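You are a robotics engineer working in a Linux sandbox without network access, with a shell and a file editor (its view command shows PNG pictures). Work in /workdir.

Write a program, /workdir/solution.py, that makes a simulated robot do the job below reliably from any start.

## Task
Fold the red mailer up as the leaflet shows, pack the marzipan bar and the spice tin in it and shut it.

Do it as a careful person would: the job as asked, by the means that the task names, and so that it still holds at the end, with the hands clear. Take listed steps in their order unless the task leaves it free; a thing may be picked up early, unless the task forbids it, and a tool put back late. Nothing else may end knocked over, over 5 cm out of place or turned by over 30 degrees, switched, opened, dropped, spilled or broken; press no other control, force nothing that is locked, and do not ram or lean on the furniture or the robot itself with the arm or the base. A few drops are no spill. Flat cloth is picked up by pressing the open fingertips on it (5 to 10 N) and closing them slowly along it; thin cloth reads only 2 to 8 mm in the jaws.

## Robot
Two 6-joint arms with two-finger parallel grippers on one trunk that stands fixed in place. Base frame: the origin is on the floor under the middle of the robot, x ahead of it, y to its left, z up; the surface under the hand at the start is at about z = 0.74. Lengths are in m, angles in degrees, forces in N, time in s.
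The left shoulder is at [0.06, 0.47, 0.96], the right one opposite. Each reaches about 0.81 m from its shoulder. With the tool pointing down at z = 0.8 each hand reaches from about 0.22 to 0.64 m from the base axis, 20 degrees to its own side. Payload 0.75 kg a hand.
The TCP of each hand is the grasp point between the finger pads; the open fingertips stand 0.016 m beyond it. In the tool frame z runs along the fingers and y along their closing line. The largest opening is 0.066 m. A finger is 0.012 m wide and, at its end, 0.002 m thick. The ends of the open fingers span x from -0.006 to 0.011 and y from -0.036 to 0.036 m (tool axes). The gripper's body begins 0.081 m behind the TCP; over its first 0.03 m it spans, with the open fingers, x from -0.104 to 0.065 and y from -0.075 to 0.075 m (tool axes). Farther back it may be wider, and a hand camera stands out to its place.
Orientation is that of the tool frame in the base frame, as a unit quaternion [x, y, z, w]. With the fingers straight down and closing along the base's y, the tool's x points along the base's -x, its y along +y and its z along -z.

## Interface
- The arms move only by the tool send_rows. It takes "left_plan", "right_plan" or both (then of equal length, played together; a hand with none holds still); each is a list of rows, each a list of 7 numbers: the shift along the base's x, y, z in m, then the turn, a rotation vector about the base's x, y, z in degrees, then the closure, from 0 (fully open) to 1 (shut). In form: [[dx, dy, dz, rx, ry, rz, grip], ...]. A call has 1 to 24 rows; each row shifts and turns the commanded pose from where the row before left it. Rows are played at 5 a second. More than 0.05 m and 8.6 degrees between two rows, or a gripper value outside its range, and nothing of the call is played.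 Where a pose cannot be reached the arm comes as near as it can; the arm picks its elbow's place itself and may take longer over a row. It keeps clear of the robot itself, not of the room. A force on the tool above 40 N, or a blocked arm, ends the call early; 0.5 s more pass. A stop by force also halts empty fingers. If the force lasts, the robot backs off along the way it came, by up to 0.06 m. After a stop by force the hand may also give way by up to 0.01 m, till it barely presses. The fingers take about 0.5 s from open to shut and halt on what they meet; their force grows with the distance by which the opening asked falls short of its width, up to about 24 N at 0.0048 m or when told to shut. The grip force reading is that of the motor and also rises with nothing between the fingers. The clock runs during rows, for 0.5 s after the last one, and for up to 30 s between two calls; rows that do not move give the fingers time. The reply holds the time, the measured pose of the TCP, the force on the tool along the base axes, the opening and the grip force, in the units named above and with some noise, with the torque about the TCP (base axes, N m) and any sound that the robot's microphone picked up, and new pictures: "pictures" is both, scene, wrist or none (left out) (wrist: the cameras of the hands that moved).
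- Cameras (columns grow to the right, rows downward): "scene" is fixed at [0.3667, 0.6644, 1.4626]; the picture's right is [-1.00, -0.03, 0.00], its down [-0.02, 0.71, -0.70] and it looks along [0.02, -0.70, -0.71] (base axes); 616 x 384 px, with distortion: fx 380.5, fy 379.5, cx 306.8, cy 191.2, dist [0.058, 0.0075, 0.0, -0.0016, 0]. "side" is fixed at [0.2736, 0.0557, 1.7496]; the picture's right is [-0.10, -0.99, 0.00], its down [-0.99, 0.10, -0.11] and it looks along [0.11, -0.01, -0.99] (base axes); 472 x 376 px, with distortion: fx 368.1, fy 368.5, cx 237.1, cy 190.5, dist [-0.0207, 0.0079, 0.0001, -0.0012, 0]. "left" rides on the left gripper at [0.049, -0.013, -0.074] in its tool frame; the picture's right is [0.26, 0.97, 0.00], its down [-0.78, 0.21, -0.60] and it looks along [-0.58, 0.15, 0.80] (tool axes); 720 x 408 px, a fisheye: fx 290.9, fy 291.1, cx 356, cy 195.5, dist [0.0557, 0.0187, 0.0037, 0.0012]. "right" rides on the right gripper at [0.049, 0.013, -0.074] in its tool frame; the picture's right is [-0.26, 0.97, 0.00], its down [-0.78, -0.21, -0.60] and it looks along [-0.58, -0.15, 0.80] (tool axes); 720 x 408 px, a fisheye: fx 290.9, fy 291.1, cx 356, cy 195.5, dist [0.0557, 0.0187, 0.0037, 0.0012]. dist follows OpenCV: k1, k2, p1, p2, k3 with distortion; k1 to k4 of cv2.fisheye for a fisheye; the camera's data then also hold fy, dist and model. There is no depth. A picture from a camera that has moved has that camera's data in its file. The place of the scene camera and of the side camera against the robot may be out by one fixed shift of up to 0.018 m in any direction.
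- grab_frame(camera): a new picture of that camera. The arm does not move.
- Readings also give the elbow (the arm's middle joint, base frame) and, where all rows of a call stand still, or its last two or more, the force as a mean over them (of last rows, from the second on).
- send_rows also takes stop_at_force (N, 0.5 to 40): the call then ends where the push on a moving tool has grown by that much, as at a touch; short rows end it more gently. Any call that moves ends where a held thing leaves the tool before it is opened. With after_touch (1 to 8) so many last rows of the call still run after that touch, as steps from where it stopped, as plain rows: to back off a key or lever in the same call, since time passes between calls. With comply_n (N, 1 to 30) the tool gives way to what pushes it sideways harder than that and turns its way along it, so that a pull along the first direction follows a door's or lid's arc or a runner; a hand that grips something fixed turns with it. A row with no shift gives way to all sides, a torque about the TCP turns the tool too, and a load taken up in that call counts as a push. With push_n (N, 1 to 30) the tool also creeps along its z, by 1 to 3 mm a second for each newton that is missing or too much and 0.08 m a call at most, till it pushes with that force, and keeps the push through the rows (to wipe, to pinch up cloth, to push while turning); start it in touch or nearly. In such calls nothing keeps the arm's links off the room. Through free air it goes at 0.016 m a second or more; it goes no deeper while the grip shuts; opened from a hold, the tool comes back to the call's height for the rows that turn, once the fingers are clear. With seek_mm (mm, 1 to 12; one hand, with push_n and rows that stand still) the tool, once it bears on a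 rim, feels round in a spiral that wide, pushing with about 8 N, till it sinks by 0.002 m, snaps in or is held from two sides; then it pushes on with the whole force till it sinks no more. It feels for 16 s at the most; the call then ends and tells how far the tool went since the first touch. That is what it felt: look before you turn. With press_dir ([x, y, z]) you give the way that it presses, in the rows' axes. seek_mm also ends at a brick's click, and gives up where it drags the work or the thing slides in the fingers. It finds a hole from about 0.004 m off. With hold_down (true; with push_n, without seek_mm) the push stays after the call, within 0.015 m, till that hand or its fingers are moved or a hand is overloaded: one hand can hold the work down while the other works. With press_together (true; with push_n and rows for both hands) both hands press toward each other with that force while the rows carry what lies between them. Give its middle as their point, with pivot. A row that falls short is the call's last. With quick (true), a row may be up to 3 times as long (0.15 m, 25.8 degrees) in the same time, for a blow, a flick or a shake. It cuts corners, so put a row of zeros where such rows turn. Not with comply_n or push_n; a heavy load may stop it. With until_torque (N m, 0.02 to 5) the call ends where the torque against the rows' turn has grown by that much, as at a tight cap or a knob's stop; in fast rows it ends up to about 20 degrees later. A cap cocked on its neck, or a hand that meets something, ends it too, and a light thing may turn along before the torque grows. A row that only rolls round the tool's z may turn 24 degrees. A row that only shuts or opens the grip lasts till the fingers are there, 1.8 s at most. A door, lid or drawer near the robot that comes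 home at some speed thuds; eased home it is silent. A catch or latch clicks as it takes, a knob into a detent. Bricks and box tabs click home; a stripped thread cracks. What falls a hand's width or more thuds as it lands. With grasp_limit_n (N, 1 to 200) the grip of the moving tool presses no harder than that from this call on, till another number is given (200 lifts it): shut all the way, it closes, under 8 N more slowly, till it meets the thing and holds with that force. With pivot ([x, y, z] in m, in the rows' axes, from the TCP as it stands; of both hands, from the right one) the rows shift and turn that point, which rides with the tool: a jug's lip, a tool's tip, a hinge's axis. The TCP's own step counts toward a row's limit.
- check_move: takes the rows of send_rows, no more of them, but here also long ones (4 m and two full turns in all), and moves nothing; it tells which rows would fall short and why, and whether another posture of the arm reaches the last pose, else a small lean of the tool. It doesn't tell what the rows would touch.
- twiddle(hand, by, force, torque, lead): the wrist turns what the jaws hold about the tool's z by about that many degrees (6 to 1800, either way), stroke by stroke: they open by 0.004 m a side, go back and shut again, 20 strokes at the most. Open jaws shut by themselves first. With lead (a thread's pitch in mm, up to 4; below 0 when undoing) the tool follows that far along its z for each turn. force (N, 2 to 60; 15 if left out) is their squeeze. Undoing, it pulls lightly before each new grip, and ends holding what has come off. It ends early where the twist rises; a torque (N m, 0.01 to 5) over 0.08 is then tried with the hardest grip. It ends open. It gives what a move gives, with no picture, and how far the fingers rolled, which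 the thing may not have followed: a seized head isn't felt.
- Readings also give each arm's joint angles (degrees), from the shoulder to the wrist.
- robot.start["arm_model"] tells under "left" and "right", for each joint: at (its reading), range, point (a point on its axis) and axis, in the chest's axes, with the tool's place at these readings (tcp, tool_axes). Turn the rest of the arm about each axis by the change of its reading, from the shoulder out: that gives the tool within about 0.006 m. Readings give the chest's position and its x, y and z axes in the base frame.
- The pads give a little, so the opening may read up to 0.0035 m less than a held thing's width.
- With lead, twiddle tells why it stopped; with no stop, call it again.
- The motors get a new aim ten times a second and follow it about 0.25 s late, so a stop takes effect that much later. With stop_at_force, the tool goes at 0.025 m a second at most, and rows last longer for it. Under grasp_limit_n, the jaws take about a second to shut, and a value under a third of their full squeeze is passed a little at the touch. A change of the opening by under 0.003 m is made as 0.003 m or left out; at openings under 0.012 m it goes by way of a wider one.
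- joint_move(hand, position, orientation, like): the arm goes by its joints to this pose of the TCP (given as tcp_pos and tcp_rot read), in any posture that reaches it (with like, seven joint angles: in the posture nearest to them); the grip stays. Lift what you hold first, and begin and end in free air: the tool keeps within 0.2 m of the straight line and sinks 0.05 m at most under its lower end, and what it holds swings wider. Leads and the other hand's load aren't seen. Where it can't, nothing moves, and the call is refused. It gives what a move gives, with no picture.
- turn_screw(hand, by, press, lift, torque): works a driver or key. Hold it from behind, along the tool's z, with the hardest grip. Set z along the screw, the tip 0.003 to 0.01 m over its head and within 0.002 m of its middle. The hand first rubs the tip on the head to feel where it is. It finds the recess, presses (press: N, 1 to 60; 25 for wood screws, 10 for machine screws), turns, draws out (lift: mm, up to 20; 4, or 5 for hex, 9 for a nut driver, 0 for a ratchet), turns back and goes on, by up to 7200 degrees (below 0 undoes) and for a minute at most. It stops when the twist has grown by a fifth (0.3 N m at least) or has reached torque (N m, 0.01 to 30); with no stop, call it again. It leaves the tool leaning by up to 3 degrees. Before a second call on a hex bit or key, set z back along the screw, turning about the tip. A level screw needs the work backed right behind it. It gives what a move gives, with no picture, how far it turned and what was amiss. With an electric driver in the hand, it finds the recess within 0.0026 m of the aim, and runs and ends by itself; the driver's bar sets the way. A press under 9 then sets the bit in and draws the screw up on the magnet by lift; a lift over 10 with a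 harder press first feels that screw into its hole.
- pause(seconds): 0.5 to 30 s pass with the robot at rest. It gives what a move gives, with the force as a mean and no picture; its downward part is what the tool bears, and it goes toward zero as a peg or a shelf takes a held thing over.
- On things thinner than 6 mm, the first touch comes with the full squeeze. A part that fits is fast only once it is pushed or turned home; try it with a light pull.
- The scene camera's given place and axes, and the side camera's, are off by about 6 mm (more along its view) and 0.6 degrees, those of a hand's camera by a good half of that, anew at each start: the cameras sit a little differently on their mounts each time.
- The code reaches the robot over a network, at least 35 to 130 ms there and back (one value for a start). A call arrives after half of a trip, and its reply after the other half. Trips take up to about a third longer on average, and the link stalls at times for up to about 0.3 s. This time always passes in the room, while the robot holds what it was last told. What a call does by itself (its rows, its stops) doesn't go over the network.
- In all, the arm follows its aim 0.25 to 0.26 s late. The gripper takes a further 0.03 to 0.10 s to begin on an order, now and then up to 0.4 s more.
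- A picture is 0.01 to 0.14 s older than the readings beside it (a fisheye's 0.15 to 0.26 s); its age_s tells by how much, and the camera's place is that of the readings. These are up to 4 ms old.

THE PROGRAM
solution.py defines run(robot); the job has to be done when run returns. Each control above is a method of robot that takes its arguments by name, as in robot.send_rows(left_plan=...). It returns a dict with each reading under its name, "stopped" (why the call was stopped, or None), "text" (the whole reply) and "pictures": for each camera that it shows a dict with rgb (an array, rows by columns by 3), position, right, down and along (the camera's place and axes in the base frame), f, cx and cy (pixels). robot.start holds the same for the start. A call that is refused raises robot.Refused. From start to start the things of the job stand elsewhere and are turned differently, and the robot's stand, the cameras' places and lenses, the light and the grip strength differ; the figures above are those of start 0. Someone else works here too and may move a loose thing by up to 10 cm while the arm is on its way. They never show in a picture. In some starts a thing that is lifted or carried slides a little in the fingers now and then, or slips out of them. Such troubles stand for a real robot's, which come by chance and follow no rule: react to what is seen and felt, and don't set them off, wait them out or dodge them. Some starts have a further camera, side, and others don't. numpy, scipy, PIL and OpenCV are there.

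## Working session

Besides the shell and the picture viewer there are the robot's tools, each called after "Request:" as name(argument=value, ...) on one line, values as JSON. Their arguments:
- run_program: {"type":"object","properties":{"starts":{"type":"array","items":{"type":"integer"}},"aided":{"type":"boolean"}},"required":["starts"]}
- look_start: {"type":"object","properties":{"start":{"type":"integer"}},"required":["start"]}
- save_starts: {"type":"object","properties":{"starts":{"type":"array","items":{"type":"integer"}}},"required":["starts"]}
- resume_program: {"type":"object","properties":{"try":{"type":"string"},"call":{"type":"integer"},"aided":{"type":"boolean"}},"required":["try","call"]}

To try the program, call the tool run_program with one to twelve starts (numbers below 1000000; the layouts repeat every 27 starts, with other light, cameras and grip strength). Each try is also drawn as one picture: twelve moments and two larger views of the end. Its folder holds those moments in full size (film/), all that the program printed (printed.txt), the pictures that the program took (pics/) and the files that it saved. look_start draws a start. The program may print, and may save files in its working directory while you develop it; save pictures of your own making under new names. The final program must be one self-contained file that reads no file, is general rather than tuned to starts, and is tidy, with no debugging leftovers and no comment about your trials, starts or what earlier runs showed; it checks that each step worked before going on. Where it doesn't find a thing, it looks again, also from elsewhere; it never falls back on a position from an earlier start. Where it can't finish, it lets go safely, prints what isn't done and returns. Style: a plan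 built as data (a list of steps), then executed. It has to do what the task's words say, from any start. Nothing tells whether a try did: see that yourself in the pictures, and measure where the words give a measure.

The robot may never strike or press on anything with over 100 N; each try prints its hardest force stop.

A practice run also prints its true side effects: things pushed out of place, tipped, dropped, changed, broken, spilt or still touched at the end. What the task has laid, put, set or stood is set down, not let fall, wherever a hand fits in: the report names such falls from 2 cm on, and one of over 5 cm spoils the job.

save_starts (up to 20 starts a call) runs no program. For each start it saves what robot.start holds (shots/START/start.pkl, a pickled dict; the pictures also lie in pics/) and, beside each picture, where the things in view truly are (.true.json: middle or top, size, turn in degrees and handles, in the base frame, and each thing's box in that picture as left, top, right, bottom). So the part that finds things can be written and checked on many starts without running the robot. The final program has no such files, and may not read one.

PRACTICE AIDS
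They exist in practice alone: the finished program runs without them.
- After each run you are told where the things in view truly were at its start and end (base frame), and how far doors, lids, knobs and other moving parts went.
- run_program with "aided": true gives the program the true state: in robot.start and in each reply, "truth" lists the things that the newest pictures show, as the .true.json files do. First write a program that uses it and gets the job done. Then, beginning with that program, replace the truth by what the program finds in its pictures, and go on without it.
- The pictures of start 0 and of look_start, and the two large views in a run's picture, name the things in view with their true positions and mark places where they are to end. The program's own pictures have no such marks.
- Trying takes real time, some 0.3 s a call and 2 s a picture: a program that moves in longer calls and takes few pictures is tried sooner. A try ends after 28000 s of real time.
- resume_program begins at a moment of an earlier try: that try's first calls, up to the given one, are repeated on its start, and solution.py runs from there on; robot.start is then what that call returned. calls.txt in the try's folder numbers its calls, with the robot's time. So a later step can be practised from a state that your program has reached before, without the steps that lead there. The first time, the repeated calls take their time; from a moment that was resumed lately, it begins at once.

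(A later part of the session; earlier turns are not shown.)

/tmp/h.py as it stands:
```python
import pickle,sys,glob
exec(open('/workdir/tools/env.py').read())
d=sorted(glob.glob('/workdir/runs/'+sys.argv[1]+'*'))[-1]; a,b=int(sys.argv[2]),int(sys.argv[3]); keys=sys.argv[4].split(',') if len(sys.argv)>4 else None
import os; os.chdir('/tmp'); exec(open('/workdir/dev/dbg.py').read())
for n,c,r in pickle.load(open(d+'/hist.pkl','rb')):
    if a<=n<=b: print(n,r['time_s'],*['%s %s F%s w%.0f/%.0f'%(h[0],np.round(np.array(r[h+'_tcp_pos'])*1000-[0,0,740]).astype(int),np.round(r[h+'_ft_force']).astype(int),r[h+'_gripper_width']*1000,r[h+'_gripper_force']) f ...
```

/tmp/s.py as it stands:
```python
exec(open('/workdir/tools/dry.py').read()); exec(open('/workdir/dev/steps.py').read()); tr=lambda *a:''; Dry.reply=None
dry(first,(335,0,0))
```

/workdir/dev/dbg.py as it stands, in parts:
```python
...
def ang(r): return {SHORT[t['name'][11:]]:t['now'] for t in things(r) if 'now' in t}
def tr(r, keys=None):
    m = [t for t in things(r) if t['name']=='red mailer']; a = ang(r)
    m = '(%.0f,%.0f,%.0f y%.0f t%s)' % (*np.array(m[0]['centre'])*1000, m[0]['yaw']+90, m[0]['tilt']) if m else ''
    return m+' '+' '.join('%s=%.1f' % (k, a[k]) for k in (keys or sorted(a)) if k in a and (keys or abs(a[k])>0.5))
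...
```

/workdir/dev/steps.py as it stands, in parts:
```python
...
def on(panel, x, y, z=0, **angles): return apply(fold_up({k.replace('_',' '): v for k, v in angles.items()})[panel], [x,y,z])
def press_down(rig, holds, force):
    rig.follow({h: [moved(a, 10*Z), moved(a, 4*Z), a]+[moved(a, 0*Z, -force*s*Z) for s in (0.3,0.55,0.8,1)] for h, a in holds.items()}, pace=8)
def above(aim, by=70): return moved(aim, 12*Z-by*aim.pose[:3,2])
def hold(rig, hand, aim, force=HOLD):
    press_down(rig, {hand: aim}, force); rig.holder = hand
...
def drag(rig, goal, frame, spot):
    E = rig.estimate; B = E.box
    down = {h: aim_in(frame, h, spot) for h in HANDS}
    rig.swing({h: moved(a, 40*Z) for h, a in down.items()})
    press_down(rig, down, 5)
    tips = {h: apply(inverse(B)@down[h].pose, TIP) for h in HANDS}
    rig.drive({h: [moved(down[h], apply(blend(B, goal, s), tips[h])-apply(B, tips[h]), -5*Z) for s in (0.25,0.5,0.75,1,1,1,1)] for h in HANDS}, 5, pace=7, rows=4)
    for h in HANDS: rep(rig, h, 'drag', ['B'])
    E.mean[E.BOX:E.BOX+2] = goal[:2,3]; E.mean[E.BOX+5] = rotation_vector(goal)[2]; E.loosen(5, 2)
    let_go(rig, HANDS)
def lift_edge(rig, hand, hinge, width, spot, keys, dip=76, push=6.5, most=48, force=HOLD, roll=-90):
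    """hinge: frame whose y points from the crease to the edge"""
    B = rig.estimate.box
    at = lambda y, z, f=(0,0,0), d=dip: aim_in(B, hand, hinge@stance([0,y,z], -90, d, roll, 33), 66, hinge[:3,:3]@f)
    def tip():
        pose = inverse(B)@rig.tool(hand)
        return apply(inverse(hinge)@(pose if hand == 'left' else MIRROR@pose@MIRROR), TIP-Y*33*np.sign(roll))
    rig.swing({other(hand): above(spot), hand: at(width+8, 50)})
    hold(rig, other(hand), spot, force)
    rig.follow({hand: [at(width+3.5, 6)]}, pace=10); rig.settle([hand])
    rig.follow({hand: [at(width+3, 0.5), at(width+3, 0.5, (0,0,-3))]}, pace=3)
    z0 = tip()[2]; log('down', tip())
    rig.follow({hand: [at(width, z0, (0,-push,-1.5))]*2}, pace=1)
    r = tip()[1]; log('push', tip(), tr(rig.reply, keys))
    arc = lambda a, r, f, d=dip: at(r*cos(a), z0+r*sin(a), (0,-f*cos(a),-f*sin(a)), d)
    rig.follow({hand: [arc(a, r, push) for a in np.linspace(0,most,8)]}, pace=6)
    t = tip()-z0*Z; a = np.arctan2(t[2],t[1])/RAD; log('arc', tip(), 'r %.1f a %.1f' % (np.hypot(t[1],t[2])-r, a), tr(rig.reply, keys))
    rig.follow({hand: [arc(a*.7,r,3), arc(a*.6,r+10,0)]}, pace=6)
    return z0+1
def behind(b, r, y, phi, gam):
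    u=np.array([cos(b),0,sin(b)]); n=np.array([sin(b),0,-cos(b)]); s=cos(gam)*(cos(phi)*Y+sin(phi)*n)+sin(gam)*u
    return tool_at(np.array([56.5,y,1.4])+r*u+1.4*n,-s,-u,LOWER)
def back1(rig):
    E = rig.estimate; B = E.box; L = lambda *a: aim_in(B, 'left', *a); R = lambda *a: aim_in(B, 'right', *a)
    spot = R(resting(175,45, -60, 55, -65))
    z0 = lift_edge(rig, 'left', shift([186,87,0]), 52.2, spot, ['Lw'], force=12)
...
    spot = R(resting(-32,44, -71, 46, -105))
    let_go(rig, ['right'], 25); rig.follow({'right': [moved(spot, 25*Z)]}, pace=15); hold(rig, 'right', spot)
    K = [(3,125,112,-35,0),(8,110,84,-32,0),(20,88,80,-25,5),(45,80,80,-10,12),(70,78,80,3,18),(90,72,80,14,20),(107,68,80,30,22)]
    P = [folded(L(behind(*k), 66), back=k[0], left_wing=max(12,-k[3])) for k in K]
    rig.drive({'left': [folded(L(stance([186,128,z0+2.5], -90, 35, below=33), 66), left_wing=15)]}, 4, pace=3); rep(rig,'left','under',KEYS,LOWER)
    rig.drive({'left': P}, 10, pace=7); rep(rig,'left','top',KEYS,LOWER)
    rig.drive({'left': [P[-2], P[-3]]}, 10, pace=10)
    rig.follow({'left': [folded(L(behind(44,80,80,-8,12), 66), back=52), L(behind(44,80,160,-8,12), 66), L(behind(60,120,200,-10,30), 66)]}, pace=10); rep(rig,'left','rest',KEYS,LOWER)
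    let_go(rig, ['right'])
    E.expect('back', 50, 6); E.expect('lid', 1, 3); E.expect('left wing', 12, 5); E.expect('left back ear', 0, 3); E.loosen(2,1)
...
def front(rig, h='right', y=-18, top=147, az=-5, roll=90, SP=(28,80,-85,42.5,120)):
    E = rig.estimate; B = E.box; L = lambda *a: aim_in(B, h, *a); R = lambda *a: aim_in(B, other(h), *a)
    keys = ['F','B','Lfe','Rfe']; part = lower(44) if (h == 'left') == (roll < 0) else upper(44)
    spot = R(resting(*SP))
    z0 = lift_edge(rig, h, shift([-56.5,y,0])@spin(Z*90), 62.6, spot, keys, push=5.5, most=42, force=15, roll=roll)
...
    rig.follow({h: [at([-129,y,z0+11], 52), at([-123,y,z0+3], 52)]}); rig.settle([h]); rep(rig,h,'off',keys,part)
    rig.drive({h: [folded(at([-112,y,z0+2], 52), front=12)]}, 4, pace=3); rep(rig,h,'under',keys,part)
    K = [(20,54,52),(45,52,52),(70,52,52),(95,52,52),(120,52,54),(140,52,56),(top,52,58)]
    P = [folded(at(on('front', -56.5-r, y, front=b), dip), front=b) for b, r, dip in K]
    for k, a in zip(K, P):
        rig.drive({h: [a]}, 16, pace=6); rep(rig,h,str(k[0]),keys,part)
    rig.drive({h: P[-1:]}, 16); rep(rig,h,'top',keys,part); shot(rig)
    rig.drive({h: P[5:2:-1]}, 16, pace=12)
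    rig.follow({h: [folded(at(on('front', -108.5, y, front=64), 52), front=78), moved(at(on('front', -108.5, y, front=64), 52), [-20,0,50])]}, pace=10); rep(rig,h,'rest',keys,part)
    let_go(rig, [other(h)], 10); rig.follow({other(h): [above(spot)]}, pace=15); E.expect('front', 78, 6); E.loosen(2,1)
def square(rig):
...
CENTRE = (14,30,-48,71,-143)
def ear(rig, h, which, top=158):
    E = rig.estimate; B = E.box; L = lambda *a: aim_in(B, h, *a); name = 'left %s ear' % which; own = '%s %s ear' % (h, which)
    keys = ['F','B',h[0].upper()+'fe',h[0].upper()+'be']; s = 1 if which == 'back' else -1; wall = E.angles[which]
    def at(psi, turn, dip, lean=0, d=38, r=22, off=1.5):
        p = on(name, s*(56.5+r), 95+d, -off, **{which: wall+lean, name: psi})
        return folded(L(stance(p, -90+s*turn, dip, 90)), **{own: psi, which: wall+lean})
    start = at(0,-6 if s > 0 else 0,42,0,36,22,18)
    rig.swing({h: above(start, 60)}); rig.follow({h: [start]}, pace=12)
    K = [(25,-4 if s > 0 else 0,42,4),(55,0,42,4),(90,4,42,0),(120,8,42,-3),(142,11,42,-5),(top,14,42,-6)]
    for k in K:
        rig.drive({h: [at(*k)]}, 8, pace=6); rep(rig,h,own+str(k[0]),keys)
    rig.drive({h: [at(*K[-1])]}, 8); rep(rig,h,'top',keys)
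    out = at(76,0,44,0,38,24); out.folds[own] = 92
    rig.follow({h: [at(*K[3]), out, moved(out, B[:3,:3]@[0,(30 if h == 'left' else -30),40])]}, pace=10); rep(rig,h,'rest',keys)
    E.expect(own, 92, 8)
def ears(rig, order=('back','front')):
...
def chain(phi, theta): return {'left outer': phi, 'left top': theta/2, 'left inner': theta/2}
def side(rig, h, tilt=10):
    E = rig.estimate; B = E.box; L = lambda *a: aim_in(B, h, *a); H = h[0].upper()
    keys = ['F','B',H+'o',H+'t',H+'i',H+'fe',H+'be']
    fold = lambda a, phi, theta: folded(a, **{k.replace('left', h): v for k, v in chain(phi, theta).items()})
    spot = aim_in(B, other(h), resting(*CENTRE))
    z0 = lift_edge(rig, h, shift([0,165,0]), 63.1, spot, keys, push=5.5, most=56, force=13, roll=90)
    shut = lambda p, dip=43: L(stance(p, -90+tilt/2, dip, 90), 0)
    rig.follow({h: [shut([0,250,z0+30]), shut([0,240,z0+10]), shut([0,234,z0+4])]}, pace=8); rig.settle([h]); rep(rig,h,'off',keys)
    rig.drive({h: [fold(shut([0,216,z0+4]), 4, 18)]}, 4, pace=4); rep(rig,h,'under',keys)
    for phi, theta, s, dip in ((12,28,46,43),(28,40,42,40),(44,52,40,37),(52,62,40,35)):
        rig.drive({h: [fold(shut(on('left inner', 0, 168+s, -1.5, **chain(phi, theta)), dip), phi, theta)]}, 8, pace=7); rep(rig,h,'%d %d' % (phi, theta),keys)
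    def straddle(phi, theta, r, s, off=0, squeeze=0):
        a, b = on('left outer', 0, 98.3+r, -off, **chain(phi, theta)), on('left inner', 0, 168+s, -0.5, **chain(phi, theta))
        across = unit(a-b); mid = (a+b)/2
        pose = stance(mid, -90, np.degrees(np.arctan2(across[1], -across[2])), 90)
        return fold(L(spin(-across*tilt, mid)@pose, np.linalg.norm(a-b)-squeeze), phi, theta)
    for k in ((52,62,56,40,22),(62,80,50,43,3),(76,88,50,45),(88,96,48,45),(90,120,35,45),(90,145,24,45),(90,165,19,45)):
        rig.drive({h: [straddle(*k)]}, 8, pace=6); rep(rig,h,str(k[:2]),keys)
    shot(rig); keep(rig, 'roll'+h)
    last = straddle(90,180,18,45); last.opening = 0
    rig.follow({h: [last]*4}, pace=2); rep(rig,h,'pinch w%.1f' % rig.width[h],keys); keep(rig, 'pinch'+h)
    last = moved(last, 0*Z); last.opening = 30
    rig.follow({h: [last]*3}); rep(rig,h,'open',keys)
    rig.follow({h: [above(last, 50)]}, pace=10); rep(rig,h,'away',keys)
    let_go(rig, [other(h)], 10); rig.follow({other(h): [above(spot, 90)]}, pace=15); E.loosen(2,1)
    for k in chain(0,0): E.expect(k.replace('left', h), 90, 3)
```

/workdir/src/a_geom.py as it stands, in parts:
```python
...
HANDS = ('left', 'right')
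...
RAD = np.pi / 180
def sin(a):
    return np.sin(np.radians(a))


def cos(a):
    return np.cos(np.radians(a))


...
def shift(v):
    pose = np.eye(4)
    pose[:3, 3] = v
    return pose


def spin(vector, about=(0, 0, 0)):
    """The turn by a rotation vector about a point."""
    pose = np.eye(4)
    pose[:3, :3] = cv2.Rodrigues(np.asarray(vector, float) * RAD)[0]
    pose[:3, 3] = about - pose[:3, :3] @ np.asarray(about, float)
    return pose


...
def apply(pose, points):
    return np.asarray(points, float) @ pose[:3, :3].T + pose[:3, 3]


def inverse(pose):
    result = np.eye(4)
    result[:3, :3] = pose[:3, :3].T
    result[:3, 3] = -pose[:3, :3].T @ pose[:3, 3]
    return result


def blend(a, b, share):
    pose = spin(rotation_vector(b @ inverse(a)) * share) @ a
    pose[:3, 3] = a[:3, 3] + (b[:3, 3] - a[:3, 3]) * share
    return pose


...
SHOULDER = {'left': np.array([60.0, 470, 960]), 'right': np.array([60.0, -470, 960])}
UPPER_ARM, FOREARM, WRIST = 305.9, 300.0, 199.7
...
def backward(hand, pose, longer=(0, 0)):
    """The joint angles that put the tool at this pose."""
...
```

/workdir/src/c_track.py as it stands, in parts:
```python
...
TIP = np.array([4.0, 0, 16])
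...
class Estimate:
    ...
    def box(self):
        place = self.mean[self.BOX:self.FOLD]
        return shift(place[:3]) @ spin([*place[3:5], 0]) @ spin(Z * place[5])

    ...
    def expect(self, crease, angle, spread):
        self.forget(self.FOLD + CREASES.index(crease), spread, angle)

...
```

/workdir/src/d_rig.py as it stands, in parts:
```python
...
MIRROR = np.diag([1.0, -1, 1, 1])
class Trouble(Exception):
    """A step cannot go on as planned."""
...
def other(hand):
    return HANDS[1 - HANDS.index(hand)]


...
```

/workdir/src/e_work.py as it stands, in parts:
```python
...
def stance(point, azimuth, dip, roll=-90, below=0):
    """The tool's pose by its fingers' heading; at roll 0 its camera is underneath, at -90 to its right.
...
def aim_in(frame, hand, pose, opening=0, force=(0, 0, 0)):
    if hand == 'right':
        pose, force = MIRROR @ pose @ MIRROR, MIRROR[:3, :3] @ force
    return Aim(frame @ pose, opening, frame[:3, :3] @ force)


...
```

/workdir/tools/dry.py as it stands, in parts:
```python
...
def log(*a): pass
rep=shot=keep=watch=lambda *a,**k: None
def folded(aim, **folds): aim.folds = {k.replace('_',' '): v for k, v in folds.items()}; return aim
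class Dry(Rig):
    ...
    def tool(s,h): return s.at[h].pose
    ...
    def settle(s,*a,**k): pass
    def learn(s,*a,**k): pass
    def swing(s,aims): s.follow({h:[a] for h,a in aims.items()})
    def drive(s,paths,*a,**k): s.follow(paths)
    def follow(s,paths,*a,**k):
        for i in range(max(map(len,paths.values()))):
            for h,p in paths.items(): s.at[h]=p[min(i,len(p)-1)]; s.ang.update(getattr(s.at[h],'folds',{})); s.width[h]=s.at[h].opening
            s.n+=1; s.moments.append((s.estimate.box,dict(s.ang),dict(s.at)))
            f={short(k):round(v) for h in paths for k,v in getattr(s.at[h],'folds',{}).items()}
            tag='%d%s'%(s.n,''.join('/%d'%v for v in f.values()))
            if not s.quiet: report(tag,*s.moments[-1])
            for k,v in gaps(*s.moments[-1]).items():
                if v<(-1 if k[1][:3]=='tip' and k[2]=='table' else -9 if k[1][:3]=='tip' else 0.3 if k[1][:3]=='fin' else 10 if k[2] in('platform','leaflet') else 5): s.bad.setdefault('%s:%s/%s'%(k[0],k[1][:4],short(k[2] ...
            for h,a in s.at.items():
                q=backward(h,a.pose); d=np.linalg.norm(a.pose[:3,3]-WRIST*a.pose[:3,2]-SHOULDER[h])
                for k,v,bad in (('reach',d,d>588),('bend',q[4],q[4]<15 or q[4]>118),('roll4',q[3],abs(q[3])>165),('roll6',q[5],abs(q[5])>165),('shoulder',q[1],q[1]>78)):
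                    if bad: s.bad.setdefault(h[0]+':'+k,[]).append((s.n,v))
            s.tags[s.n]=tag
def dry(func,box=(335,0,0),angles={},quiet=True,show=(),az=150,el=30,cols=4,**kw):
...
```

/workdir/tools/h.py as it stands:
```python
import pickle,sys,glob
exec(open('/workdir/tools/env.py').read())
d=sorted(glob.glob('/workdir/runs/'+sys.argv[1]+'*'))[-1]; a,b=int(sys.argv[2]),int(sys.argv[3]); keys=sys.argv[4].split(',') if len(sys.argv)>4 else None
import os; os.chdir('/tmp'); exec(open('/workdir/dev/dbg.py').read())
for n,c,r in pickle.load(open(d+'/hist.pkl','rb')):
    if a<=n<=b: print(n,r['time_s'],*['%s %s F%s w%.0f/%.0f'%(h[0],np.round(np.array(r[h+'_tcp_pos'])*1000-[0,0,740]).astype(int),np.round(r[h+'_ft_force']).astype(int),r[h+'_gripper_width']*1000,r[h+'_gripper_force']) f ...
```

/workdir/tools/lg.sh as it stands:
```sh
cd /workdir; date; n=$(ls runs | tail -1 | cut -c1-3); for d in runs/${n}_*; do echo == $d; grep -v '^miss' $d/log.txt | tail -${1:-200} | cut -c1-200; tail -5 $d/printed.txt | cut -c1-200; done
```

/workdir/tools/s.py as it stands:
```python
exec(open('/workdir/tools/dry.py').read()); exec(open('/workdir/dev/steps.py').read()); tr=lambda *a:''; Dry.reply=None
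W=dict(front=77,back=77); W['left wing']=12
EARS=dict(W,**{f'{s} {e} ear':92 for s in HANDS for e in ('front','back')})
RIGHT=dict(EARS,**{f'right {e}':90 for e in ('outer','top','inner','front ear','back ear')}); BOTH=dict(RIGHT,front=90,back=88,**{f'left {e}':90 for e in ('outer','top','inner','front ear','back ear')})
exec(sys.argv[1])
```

Request:
resume_program(try="021_start5", call=114, aided=true)

```text
start 5: the program crashed; ended at 417 s after 152 calls; force stops 1, the hardest at 40 N; side effects: none; picture: runs/022_start5/film.png
truly, at the start (base frame, m): red mailer middle [0.318, -0.026, 0.741], turned -97.0 degrees; marzipan bar middle [0.429, 0.366, 0.749], turned -18.0 degrees; red mailer inside top [0.322, -0.026, 0.743], turned -97.0 degrees; spice tin middle [0.493, -0.297, 0.749], turned 163.0 degrees; red mailer left wall top middle [0.337, 0.138, 0.741], turned to 0.0 degrees (shut 90.0, open 0.0); red mailer left outer wall middle [0.333, 0.103, 0.741], turned to -0.0 degrees (shut 90.0, open 0.0); red mailer left inner wall middle [0.341, 0.172, 0.741], turned to 0.0 degrees (shut 90.0, open 0.0); red mailer left front ear middle [0.246, 0.104, 0.741], turned to -0.0 degrees (shut 90.0, open 0.0); red mailer left back ear middle [0.418, 0.083, 0.741], turned to 0.0 degrees (shut 90.0, open 0.0); red mailer front wall middle [0.231, -0.015, 0.741], turned to 0.0 degrees (shut 90.0, open 0.0); red mailer back wall middle [0.405, -0.036, 0.741], turned to -0.0 degrees (shut 90.0, open 0.0); red mailer left lid wing middle [0.504, 0.063, 0.741], turned to 0.0 degrees (shut 90.0, open 0.0); red mailer right outer wall middle [0.302, -0.155, 0.741], turned to -0.0 degrees (shut 90.0, open 0.0); red mailer right wall top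 middle [0.298, -0.189, 0.741], turned to 0.0 degrees (shut 90.0, open 0.0); red mailer right inner wall middle [0.294, -0.223, 0.741], turned to 0.0 degrees (shut 90.0, open 0.0); red mailer right back ear middle [0.389, -0.155, 0.741], turned to 0.0 degrees (shut 90.0, open 0.0)
truly, at the end (base frame, m): red mailer middle [0.427, 0.001, 0.741], turned -87.0 degrees; marzipan bar middle [0.429, 0.366, 0.749], turned -18.0 degrees; red mailer inside top [0.431, 0.001, 0.743], turned -87.0 degrees; spice tin middle [0.493, -0.297, 0.749], turned 163.0 degrees; red mailer left back ear middle [0.466, 0.103, 0.778], turned to 78.6 degrees (shut 90.0, open 0.0); red mailer back wall middle [0.495, 0.005, 0.771], turned to 68.9 degrees (shut 90.0, open 0.0); red mailer left outer wall middle [0.42, 0.13, 0.742], turned to 0.0 degrees (shut 90.0, open 0.0); red mailer front wall middle [0.34, -0.005, 0.742], turned to 0.2 degrees (shut 90.0, open 0.0); red mailer lid middle [0.526, 0.006, 0.852], turned to -0.2 degrees (shut 90.0, open 0.0); red mailer left front ear middle [0.334, 0.115, 0.742], turned to 0.0 degrees (shut 90.0, open 0.0); red mailer right lid wing middle [0.533, -0.104, 0.852], turned to 0.2 degrees (shut 90.0, open 0.0); red mailer left wall top middle [0.417, 0.165, 0.742], turned to 0.3 degrees (shut 90.0, open 0.0); red mailer right back ear middle [0.503, -0.115, 0.769], turned to -4.5 degrees (shut 90.0, open 0.0); red mailer right outer wall middle [0.435, -0.129, 0.742], turned to 0.1 degrees (shut 90.0, open 0.0); red mailer left lid wing middle [0.515, 0.115, 0.854], turned to 14.3 degrees (shut 90.0, open 0.0); red mailer right front ear middle [0.348, -0.124, 0.742], turned to 0.1 degrees (shut 90.0, open 0.0)
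truly, parts that move: red mailer left wall top turns from 90 (shut) to 0 (open) degrees: 0 at the start, 0 to 0.4 on the way, 0.3 at the end; red mailer left outer wall turns from 90 (shut) to 0 (open) degrees: -0 at the start, -0 to 0.1 on the way, 0 at the end; red mailer left inner wall turns from 90 (shut) to 0 (open) degrees: 0 at the start, 0 to 0 on the way, -0 at the end; red mailer left front ear turns from 90 (shut) to 0 (open) degrees: -0 at the start, -0 to -0 on the way, 0 at the end; red mailer left back ear turns from 90 (shut) to 0 (open) degrees: 0 at the start, -18.1 to 150.2 on the way, 78.6 at the end; red mailer front wall turns from 90 (shut) to 0 (open) degrees: 0 at the start, 0 to 0.6 on the way, 0.2 at the end; red mailer back wall turns from 90 (shut) to 0 (open) degrees: -0 at the start, -0 to 144.7 on the way, 68.9 at the end; red mailer left lid wing turns from 90 (shut) to 0 (open) degrees: 0 at the start, 0 to 35.7 on the way, 14.3 at the end
Traceback (most recent call last):
  File "solution.py", line 887, in run
    rig = resumed(robot); front(rig); watch_pose(rig); watch(rig, 'walls'); keep(rig, 'walls'); to_c(rig); ears(rig); side(rig, 'right'); watch_pose(rig); watch(rig, 'right'); keep(rig, 'right')
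                                                                                                                      ~~~~^^^^^^^^^^^^^^
  File "solution.py", line 877, in side
    rig.drive({h: [straddle(*k)]}, 8, pace=6); rep(rig,h,str(k[:2]),keys)
    ~~~~~~~~~^^^^^^^^^^^^^^^^^^^^^^^^^^^^^^^^
  File "solution.py", line 587, in drive
    self.send({hand: own[first:first + rows] for hand, own in stations.items()})
    ~~~~~~~~~^^^^^^^^^^^^^^^^^^^^^^^^^^^^^^^^^^^^^^^^^^^^^^^^^^^^^^^^^^^^^^^^^^^
  File "solution.py", line 558, in send
    raise Trouble(f"a move was stopped ({self.reply['stopped']})")
<run_path>.Trouble: a move was stopped (stopped in row 3 (left hand): the force on the tool passed its limit at 40 N (the readings are from after the stop); the commanded pose is now the measured one)
```

```bash
cd /workdir; bash tools/lg.sh | head -64 | cut -c1-150; python3 tools/h.py 022 117 128 F,B
```

```text
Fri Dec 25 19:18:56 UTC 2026
== runs/022_start5
down [0.7 64.9 -0.4]
push [2.0 61.5 -0.3] (465,3,741 y14 t0) F=-0.0 B=78.4 Lfe=0.0 Rfe=0.1
arc [9.8 36.7 37.4] r -8.8 a 45.9 (466,2,741 y15 t0) F=-0.0 B=78.1 Lfe=0.0 Rfe=0.1
off r tip [-123.9 19.1 3.4] miss [-0.6 1.1 -0.5] F [1 0 3] L [0 0 0] (466,2,741 y15 t0) F=-0.0 B=78.1 Lfe=0.0 Rfe=0.1
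under r tip [-116.4 19.4 3.0] miss [-4.1 1.6 -0.1] F [-10 -17 12] L [3 1 -2] (466,2,741 y15 t0) F=-0.0 B=78.1 Lfe=0.0 Rfe=0.1
20 r tip [-105.1 17.7 18.4] miss [2.9 -0.3 -0.4] F [0 0 -8] L [0 0 0] (466,2,741 y15 t0) F=-0.0 B=78.1 Lfe=0.0 Rfe=0.1
45 r tip [-94.0 17.9 38.0] miss [0.5 -0.1 0.5] F [0 1 -8] L [-2 -2 2] (466,2,741 y15 t0) F=-0.0 B=78.1 Lfe=0.0 Rfe=0.1
70 r tip [-75.6 17.9 49.6] miss [0.3 -0.1 -0.6] F [-7 -11 3] L [-2 -3 2] (466,2,741 y15 t0) F=-0.0 B=78.1 Lfe=0.0 Rfe=0.1
95 r tip [-54.2 16.1 52.4] miss [-0.5 -1.9 -1.4] F [-6 -11 3] L [0 0 1] (466,2,741 y15 t0) F=-0.0 B=78.1 Lfe=0.0 Rfe=0.1
120 r tip [-32.4 17.5 47.7] miss [-0.4 -0.4 0.2] F [-8 -13 2] L [-1 -1 1] (466,2,741 y15 t0) F=-0.0 B=78.1 Lfe=0.0 Rfe=0.1
140 r tip [-16.9 18.1 35.8] miss [0.8 0.1 -0.4] F [-8 -13 2] L [-1 -1 2] (466,2,741 y15 t0) F=-0.0 B=78.1 Lfe=0.0
147 r tip [-13.5 17.4 30.8] miss [0.4 -0.6 -0.5] F [-10 -13 4] L [-2 -1 2] (466,2,741 y15 t0) F=-0.0 B=78.1 Lfe=0.0
top r tip [-13.5 18.2 32.9] miss [0.4 0.1 1.7] F [0 0 -6] L [-1 -1 1] (466,2,741 y15 t0) F=-0.0 B=78.1 Lfe=0.0
rest r tip [-100.0 26.0 97.4] miss [0.2 3.2 -0.4] F [6 12 -6] L [0 0 0] (466,2,741 y15 t0) F=-0.0 B=78.1 Lfe=0.0 Rfe=0.1
WATCH walls [46, 54] [465.8 0.0 740.0 -0.0 0.0 14.5] {'front': 78, 'back': 80, 'left back ear': -5, 'left wing': 14, 'right back ear': -5} (466,2,742 
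KEPT walls call 153 t 244.0
drag l tip [-19.0 141.8 5.5] miss [0.1 0.5 1.2] F [5 -2 -4] L [1 -5 0] (424,3,742 y4 t0) 
drag r tip [-83.9 -116.1 5.4] miss [1.3 -1.8 1.2] F [8 2 -1] L [-1 3 0] (424,3,742 y4 t0) 
WATCH C [40, 17] [408.9 1.3 740.0 -0.0 0.0 -1.0] {'front': 72, 'back': 80, 'left back ear': -5, 'left wing': 14, 'right back ear': -5} (423,3,741 y4 t
KEPT C call 164 t 261.3
right back ear25 r tip [45.7 -131.4 24.7] miss [0.3 -0.7 -0.0] F [12 4 -8] L [1 1 1] (424,2,741 y4 t0) F=0.0 B=77.0 Rfe=0.1 Rbe=-4.6
right back ear55 r tip [29.1 -119.4 26.0] miss [-0.3 -0.3 -0.3] F [10 5 -8] L [1 1 0] (424,2,741 y4 t0) F=0.0 B=77.0 Rfe=0.1 Rbe=-4.6
right back ear90 r tip [22.3 -98.1 28.9] miss [-0.5 -0.2 -0.7] F [6 2 -6] L [2 1 0] (424,2,741 y4 t0) F=0.0 B=77.0 Rfe=0.1 Rbe=-4.6
right back ear120 r tip [28.8 -77.8 30.8] miss [0.9 0.7 0.3] F [-8 -6 5] L [-1 -1 2] (424,2,741 y4 t0) F=0.0 B=77.0 Rfe=0.1 Rbe=-4.6
right back ear142 r tip [37.3 -67.7 29.3] miss [-0.0 -0.9 0.0] F [-7 -6 5] L [0 0 1] (424,2,741 y4 t0) F=0.0 B=77.0 Rfe=0.1 Rbe=-4.6
right back ear158 r tip [45.0 -60.9 26.9] miss [-1.3 0.0 -0.3] F [-7 -6 5] L [2 1 0] (424,2,741 y4 t0) F=0.0 B=77.0 Rfe=0.1 Rbe=-4.6
top r tip [46.3 -60.3 27.8] miss [0.1 0.5 0.6] F [-8 -7 5] L [1 1 0] (424,2,741 y4 t0) F=0.0 B=77.0 Rfe=0.1 Rbe=-4.6
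rest r tip [25.8 -137.0 70.5] miss [0.8 0.0 -0.7] F [9 5 -8] L [0 0 0] (424,2,741 y4 t0) F=0.0 B=77.0 Rfe=0.1 Rbe=-4.6
right front ear25 r tip [-48.4 -131.2 25.4] miss [0.3 -0.5 -0.6] F [-7 -4 5] L [1 1 0] (424,2,741 y4 t0) F=0.0 B=77.0 Rfe=0.1 Rbe=-4.5
right front ear55 r tip [-32.8 -118.9 29.7] miss [0.3 0.3 -0.0] F [-6 -4 5] L [0 -1 1] (424,2,741 y4 t0) F=0.0 B=77.0 Rfe=0.1 Rbe=-4.5
right front ear90 r tip [-25.8 -97.9 33.8] miss [1.2 -0.0 -0.2] F [-8 -4 4] L [-1 -1 2] (424,2,741 y4 t0) F=0.0 B=77.0 Rfe=0.1 Rbe=-4.5
right front ear120 r tip [-32.5 -78.3 33.6] miss [-0.3 0.2 -0.5] F [-8 -4 4] L [-1 -2 2] (424,2,741 y4 t0) F=0.0 B=77.0 Rfe=0.1 Rbe=-4.5
right front ear142 r tip [-42.1 -66.9 31.8] miss [-0.7 -0.1 0.2] F [-8 -6 4] L [-1 -1 2] (424,2,741 y4 t0) F=0.0 B=77.0 Rfe=0.1 Rbe=-4.5
right front ear158 r tip [-49.3 -60.6 28.5] miss [0.6 0.2 0.2] F [-6 -5 4] L [-1 -2 2] (424,2,741 y4 t0) F=0.0 B=77.0 Rfe=0.1 Rbe=-4.5
top r tip [-51.0 -61.4 27.4] miss [-1.1 -0.6 -1.0] F [2 0 4] L [0 -1 2] (424,2,741 y4 t0) F=0.0 B=77.0 Rfe=0.1 Rbe=-4.5
rest r tip [-28.4 -137.0 75.4] miss [1.0 0.0 0.1] F [8 5 -8] L [0 0 0] (424,2,741 y4 t0) F=0.0 B=77.0 Rfe=0.1 Rbe=-4.5
WATCH earsright [40, 17] [409.1 -0.2 740.0 -0.0 0.0 -1.1] {'front': 72, 'back': 80, 'left back ear': -4, 'left wing': 14, 'right back ear': -4} (424,2
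KEPT earsright call 200 t 313.6
left back ear25 l tip [45.6 131.1 24.9] miss [0.2 0.4 0.2] F [12 -3 -7] L [1 -2 0] (425,3,741 y3 t0) F=0.0 B=77.8 Lfe=0.0 Lbe=40.3
left back ear55 l tip [28.9 118.9 27.0] miss [-0.5 -0.3 0.7] F [11 -2 -8] L [2 -3 -1] (425,3,741 y3 t0) F=0.0 B=78.0 Lfe=0.0 Lbe=64.7
left back ear90 l tip [22.3 98.1 28.8] miss [-0.5 0.2 -0.7] F [9 -3 -8] L [2 -3 0] (425,3,741 y3 t0) F=0.0 B=77.7 Lfe=0.0 Lbe=89.7
left back ear120 l tip [27.4 77.9 30.4] miss [-0.5 -0.6 -0.1] F [-6 6 5] L [2 -2 0] (425,3,741 y3 t0) F=0.0 B=73.4 Lfe=0.0 Lbe=117.1
left back ear142 l tip [36.6 65.5 29.0] miss [-0.7 -1.4 -0.3] F [-8 6 5] L [1 -1 1] (425,3,741 y3 t0) F=0.0 B=70.6 Lfe=0.0 Lbe=135.8
left back ear158 l tip [45.1 59.6 27.5] miss [-1.1 -1.2 0.3] F [-8 6 5] L [1 -1 1] (425,3,741 y3 t0) F=0.0 B=69.2 Lfe=0.0 Lbe=148.4
top l tip [46.5 59.6 26.6] miss [0.2 -1.3 -0.6] F [-6 4 4] L [-1 2 3] (425,3,741 y3 t0) F=0.0 B=69.2 Lfe=0.0 Lbe=150.2
rest l tip [25.6 137.4 71.0] miss [0.7 0.4 -0.3] F [9 -5 -7] L [0 0 0] (425,3,741 y3 t0) F=0.0 B=69.2 Lfe=0.0 Lbe=78.8
left front ear25 l tip [-48.6 131.7 25.7] miss [0.3 1.1 -0.4] F [-7 4 5] L [0 -1 0] (425,3,741 y3 t0) F=0.0 B=69.2 Lfe=0.0 Lbe=78.7
left front ear55 l tip [-33.6 119.3 29.0] miss [-0.2 0.1 -1.0] F [-7 3 4] L [-1 1 2] (425,3,741 y3 t0) F=0.0 B=69.2 Lfe=0.0 Lbe=78.7
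left front ear90 l tip [-27.7 97.4 34.1] miss [-0.4 -0.5 -0.1] F [-8 4 4] L [-1 1 2] (425,3,741 y3 t0) F=0.0 B=69.2 Lfe=0.0 Lbe=78.7
left front ear120 l tip [-32.8 78.9 34.1] miss [-0.3 0.4 -0.3] F [-7 6 4] L [-1 1 2] (425,3,741 y3 t0) F=0.0 B=69.2 Lfe=0.0 Lbe=78.7
left front ear142 l tip [-41.7 66.8 32.0] miss [-0.1 -0.1 0.3] F [-8 5 3] L [-1 1 2] (425,3,741 y3 t0) F=0.0 B=69.2 Lfe=0.0 Lbe=78.7
left front ear158 l tip [-50.9 60.2 27.9] miss [-0.8 -0.7 -0.5] F [-7 4 4] L [-1 2 3] (425,3,741 y3 t0) F=0.0 B=69.2 Lfe=0.0 Lbe=78.7
top l tip [-51.3 60.8 27.5] miss [-1.2 -0.0 -1.0] F [6 -6 -8] L [-1 2 3] (425,3,741 y3 t0) F=0.0 B=69.2 Lfe=0.0 Lbe=78.7
rest l tip [-27.5 137.0 75.4] miss [2.2 -0.0 -0.1] F [8 -5 -8] L [0 0 0] (425,3,741 y3 t0) F=0.0 B=69.2 Lfe=0.0 Lbe=78.7
WATCH earsleft [42, 18] [410.3 0.2 740.0 -0.0 0.0 -1.3] {'front': 71, 'back': 80, 'left back ear': 79, 'left wing': 14, 'right back ear': -4} (425,3,7
KEPT earsleft call 236 t 365.6
down [0.1 66.3 3.4]
push [-3.7 50.6 6.5] (427,0,741 y4 t0) F=0.1 B=69.2 Ro=0.1 Rt=0.0 Ri=-0.0 Rfe=0.1 Rbe=-4.5
arc [-4.3 22.8 41.1] r -6.5 a 58.8 (427,0,741 y4 t0) F=0.1 B=69.2 Ro=0.1 Rt=0.0 Ri=-0.0 Rfe=0.1 Rbe=-4.5
   TEXT right hand out of reach, approached as far as the arm can: row 3 (row 3: joint 6 at its end (1 is at the shoulder); short by 0.005 m and 2.0 d
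off r tip [-0.7 -210.5 39.9] miss [-0.7 23.5 31.5] F [0 0 -4] L [0 0 0] (427,0,741 y4 t0) F=0.1 B=69.2 Ro=0.1 Rt=0.0 Ri=-0.0 Rfe=0.1 Rbe=-4.5
under r tip [3.7 -193.4 44.8] miss [3.7 22.6 36.4] F [-8 -5 3] L [1 1 -4] (427,0,741 y4 t0) F=0.1 B=69.2 Ro=0.1 Rt=0.0 Ri=-0.0 Rfe=0.1 Rbe=-4.5
117 196.9 l [474 101 19] F[-2 3 23] w0/23 r [358 0 70] F[-6 -9 2] w66/0 (465,3,741 y14 t0) F=0.0 B=78.4
118 198.5 l [474 101 19] F[-2 3 23] w0/24 r [363 1 28] F[-6 -9 4] w66/0 (465,3,741 y14 t0) F=0.0 B=78.4
119 199.5 l [474 101 19] F[-2 3 23] w0/24 r [365 1 30] F[2 5 -7] w66/0 (465,3,741 y14 t0) F=0.0 B=78.4
120 200.6 l [474 101 19] F[-3 3 22] w0/24 r [365 1 30] F[1 2 -7] w66/0 (465,3,741 y14 t0) F=0.0 B=78.4
121 201.8 l [474 101 19] F[-2 2 22] w0/23 r [367 1 24] F[-2 -5 5] w66/0 (465,3,741 y14 t0) F=0.0 B=78.4
122 203.4 l [474 101 19] F[0 4 21] w0/23 r [371 1 24] F[-14 -16 7] w66/0 (465,3,741 y14 t0) F=-0.0 B=78.4
123 207.0 l [474 101 19] F[5 2 21] w0/23 r [397 -2 61] F[-9 -14 2] w66/0 (466,2,741 y15 t0) F=-0.0 B=78.1
124 208.4 l [474 101 19] F[-5 3 24] w0/24 r [369 0 56] F[11 16 -5] w66/0 (466,2,741 y15 t0) F=-0.0 B=78.1
125 210.4 l [474 101 19] F[-5 4 25] w0/24 r [344 -8 28] F[-4 -10 4] w44/0 (466,2,741 y15 t0) F=-0.0 B=78.1
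126 211.4 l [474 101 19] F[-5 5 25] w0/23 r [344 -10 27] F[6 10 -9] w44/0 (466,2,741 y15 t0) F=-0.0 B=78.1
127 212.4 l [474 101 19] F[-5 4 25] w0/23 r [344 -8 29] F[-1 1 -6] w44/0 (466,2,741 y15 t0) F=-0.0 B=78.1
128 213.4 l [474 101 19] F[-4 4 24] w0/23 r [342 -7 27] F[1 0 3] w44/0 (466,2,741 y15 t0) F=-0.0 B=78.1
```

```bash
cd /workdir
python3 - <<'E'
s=open('tools/dry.py').read()
s=s.replace("    def swing(s,aims): s.follow({h:[a] for h,a in aims.items()})","    def swing(s,aims): s.follow({h:[a] for h,a in aims.items()},swing=True)")
s=s.replace("            for h,p in paths.items(): s.at[h]=","            old={} if k.get('swing') else dict(s.at)\n            for h,p in paths.items(): s.at[h]=")
s=s.replace("""            for h,a in s.at.items():
                q=backward(h,a.pose); d=np.linalg.norm(a.pose[:3,3]-WRIST*a.pose[:3,2]-SHOULDER[h])
""","""            for h,pose in [(h,blend(old.get(h,a).pose@shift(TIP),a.pose@shift(TIP),t)@shift(-TIP)) for h,a in s.at.items() for t in (.2,.4,.6,.8,1)]:
                q=backward(h,pose); d=np.linalg.norm(pose[:3,3]-WRIST*pose[:3,2]-SHOULDER[h])
""").replace("def follow(s,paths,*a,**k):","def follow(s,paths,*a,**kw):").replace("k.get('swing')","kw.get('swing')")
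s=s.replace("rep=shot=","need=rep=shot=")
open('tools/dry.py','w').write(s)
s=open('dev/dbg.py').read()
s+='''def need(rig, key, lo, hi=999):
    a = ang(rig.reply).get(key)
    if a is not None and not lo <= a <= hi: raise SystemExit('ABORT %s=%s' % (key, a))
'''
open('dev/dbg.py','w').write(s)
s=open('dev/steps.py').read()
a=s.index('def lift_edge'); b=s.index('def behind')
s=s[:a]+'''def lift_edge(rig, hand, hinge, width, keys, under, opening, dip=76, push=6.5, most=48, roll=-90):
    """hinge: frame whose y points from the crease to the edge; under: azimuth, dip and roll of the finger that goes under"""
    frame = rig.estimate.box@(hinge if hand == 'left' else MIRROR@hinge@MIRROR)
    at = lambda y, z, f=(0,0,0): aim_in(frame, hand, stance([0,y,z], -90, dip, roll, 33), 66, f)
    low = lambda y, z, f=(0,0,0): aim_in(frame, hand, stance([0,y,z], *under, opening/2), opening, f)
    def tip(roll=roll, below=33):
        pose = inverse(frame)@rig.tool(hand)
        return apply(pose if hand == 'left' else MIRROR@pose@MIRROR, TIP-Y*below*np.sign(roll))
    for attempt in range(4):
        rig.swing({hand: at(width+8, 45)})
        rig.follow({hand: [at(width+4, 6)]}, pace=10); rig.settle([hand])
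        rig.follow({hand: [at(width+3.5, 0.5), at(width+3.5, 0.5, (0,0,-2))]}, pace=3)
        z0 = tip()[2]; log('down', tip())
        rig.follow({hand: [at(width-1.5, z0, (0,-10,-1))]*3}, pace=1.5)
        x, r = tip()[:2]; log('seat', tip(), tr(rig.reply, keys))
        arc = lambda a, r, f: aim_in(frame, hand, stance([x,r*cos(a),z0+r*sin(a)], -90, dip, roll, 33), 66, (0,-f*cos(a),-f*sin(a)))
        rig.follow({hand: [arc(0, r, push)]+[arc(a, r, push) for a in np.linspace(0,most,8)]}, pace=6)
        t = tip()-z0*Z; a = np.arctan2(t[2],t[1])/RAD; log('arc', tip(), 'r %.1f a %.1f' % (np.hypot(t[1],t[2])-r, a), tr(rig.reply, keys))
        rig.follow({hand: [arc(a*.7,r,3), arc(a*.6,r+10,0), at(r+18, z0+40)]}, pace=6)
        rig.swing({hand: low(r+18, z0+35)})
        rig.follow({hand: [low(r+10, z0+10), low(r+5, z0+4)]}, pace=8); rig.settle([hand])
        log('off', tip(under[2], opening/2), tr(rig.reply, keys))
        rig.drive({hand: [low(r-6, z0+3.5)]}, 4, pace=3)
        rig.follow({hand: [low(r-6, z0, (0,0,-2))]}, pace=2)
        t = tip(under[2], opening/2); log('under', t, tr(rig.reply, keys))
        if t[1] < r-3 and t[2] < z0+1.6 or rig.reply is None: return z0
        rig.follow({hand: [low(r+5, z0+6), low(r+18, z0+35)]}, pace=6)
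    raise Trouble('edge')
'''+s[b:]
s=s.replace("""    z0 = lift_edge(rig, 'left', shift([186,87,0]), 52.2, spot, ['Lw'], force=12)
    rig.follow({'left': [L(stance([186,149,z0+11], -90, 35, below=33), 66), L(stance([186,143,z0+3], -90, 35, below=33), 66)]}); rig.settle(['left'])
""","""    rig.swing({'right': above(spot)}); hold(rig, 'right', spot, 14)
    z0 = 1+lift_edge(rig, 'left', shift([186,87,0]), 52.2, ['Lw'], (-90,35,-90), 66)
""")
a=s.index("    z0 = lift_edge(rig, h, shift([-56.5"); b=s.index("    K = [(20,54,52)")
s=s[:a]+'''    rig.swing({other(h): above(spot), h: L(stance([-130,y,60], 0, 76, roll, 33), 66)}); hold(rig, other(h), spot, 15)
    z0 = lift_edge(rig, h, shift([-56.5,y,0])@spin(Z*90), 62.6, keys, (az-90,54,roll), 44, roll=roll)
    at = lambda p, dip, w=44: L(stance(p, az, dip, roll, below=w/2), w)
'''+s[b:]
s=s.replace("E.expect('front', 78, 6)","need(rig,'F',70); E.expect('front', 78, 6)")
a=s.index("    z0 = lift_edge(rig, h, shift([0,165"); b=s.index("    for phi, theta, s, dip in")
s=s[:a]+'''    rig.swing({other(h): above(spot, 90), h: L(stance([x,240,70], -90, 76, -90, 33), 66)}); hold(rig, other(h), spot, 14)
    z0 = lift_edge(rig, h, shift([x,165,0]), 63.1, keys, (-90,43,90), 0, most=56)
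    shut = lambda p, dip=43: L(stance(p, -90, dip, 90), 0)
    rig.drive({h: [fold(shut([x,215,z0+8]), 4, 18)]}, 4, pace=4); rep(rig,h,'under',keys)
'''+s[b:]
s=s.replace("def side(rig, h, tilt=10)","def side(rig, h, tilt=5, x=-8)").replace("on('left inner', 0, 168","on('left inner', x, 168").replace("on('left outer', 0, 98.3","on('left outer', x, 98.3")
s=s.replace("press_down(rig, down, 5)","press_down(rig, down, 8)").replace("-5*Z) for s in (0.25,0.5,0.75,1,1,1,1)] for h in HANDS}, 5,","-8*Z) for s in (0.25,0.5,0.75,1,1,1,1)] for h in HANDS}, 7,")
s=s.replace("    E.expect(own, 92, 8)","    need(rig, keys[2+(s>0)], 65); E.expect(own, 92, 8)").replace("def ear(rig, h, which, top=158)","def ear(rig, h, which, top=165)").replace("(142,11,42,-5),(top,14,42,-6)","(145,12,42,-6),(top,17,42,-9)")
open('dev/steps.py','w').write(s)
E
python3 tools/s.py "dry(lambda r:(front(r),watch_pose(r),to_c(r),ears(r),side(r,'right'),watch_pose(r)),(465,0,14),dict(W,front=0))"; echo;  python3 tools/s.py "dry(lambda r:front(r,'left'),(470,20,14),dict(W,front=0))"
```

```text
l:eye/Lwi 1..4 2-3 47
r:rail/platform 7..9 28-29
r:fing/front -1..-1 34/45
hands:/ -1..0 39/147-40/147 184/90/90/90-190
r:fing/Rfrea -1..0 59-64 90/25/82-91/55/82 95/165/69-96/165/69 184/90/90/90-187/90/90/90
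r:fing/Rbaea -1..-1 77/0/77-79/55/81
l:fing/Lbaea -1..-1 113/0/77-115/55/81
l:fing/Lfrea -1..0 126/25/82-127/55/82 131/165/69-132/165/69
r:fing/Rin -1..0 172/4/9/9-173/12/14/14 184/90/90/90-187/90/90/90
r:roll6 -180..170 179/76/44/44-180/88/48/48
r:fing/Rou -1..-1 184/90/90/90-187/90/90/90
r:fing/Rto -1..-1 184/90/90/90-187/90/90/90

r:eye/Rwi 1..3 2-47
l:fing/front -1..-1 34/45
hands:/ -1..-1 39/147-40/147
```

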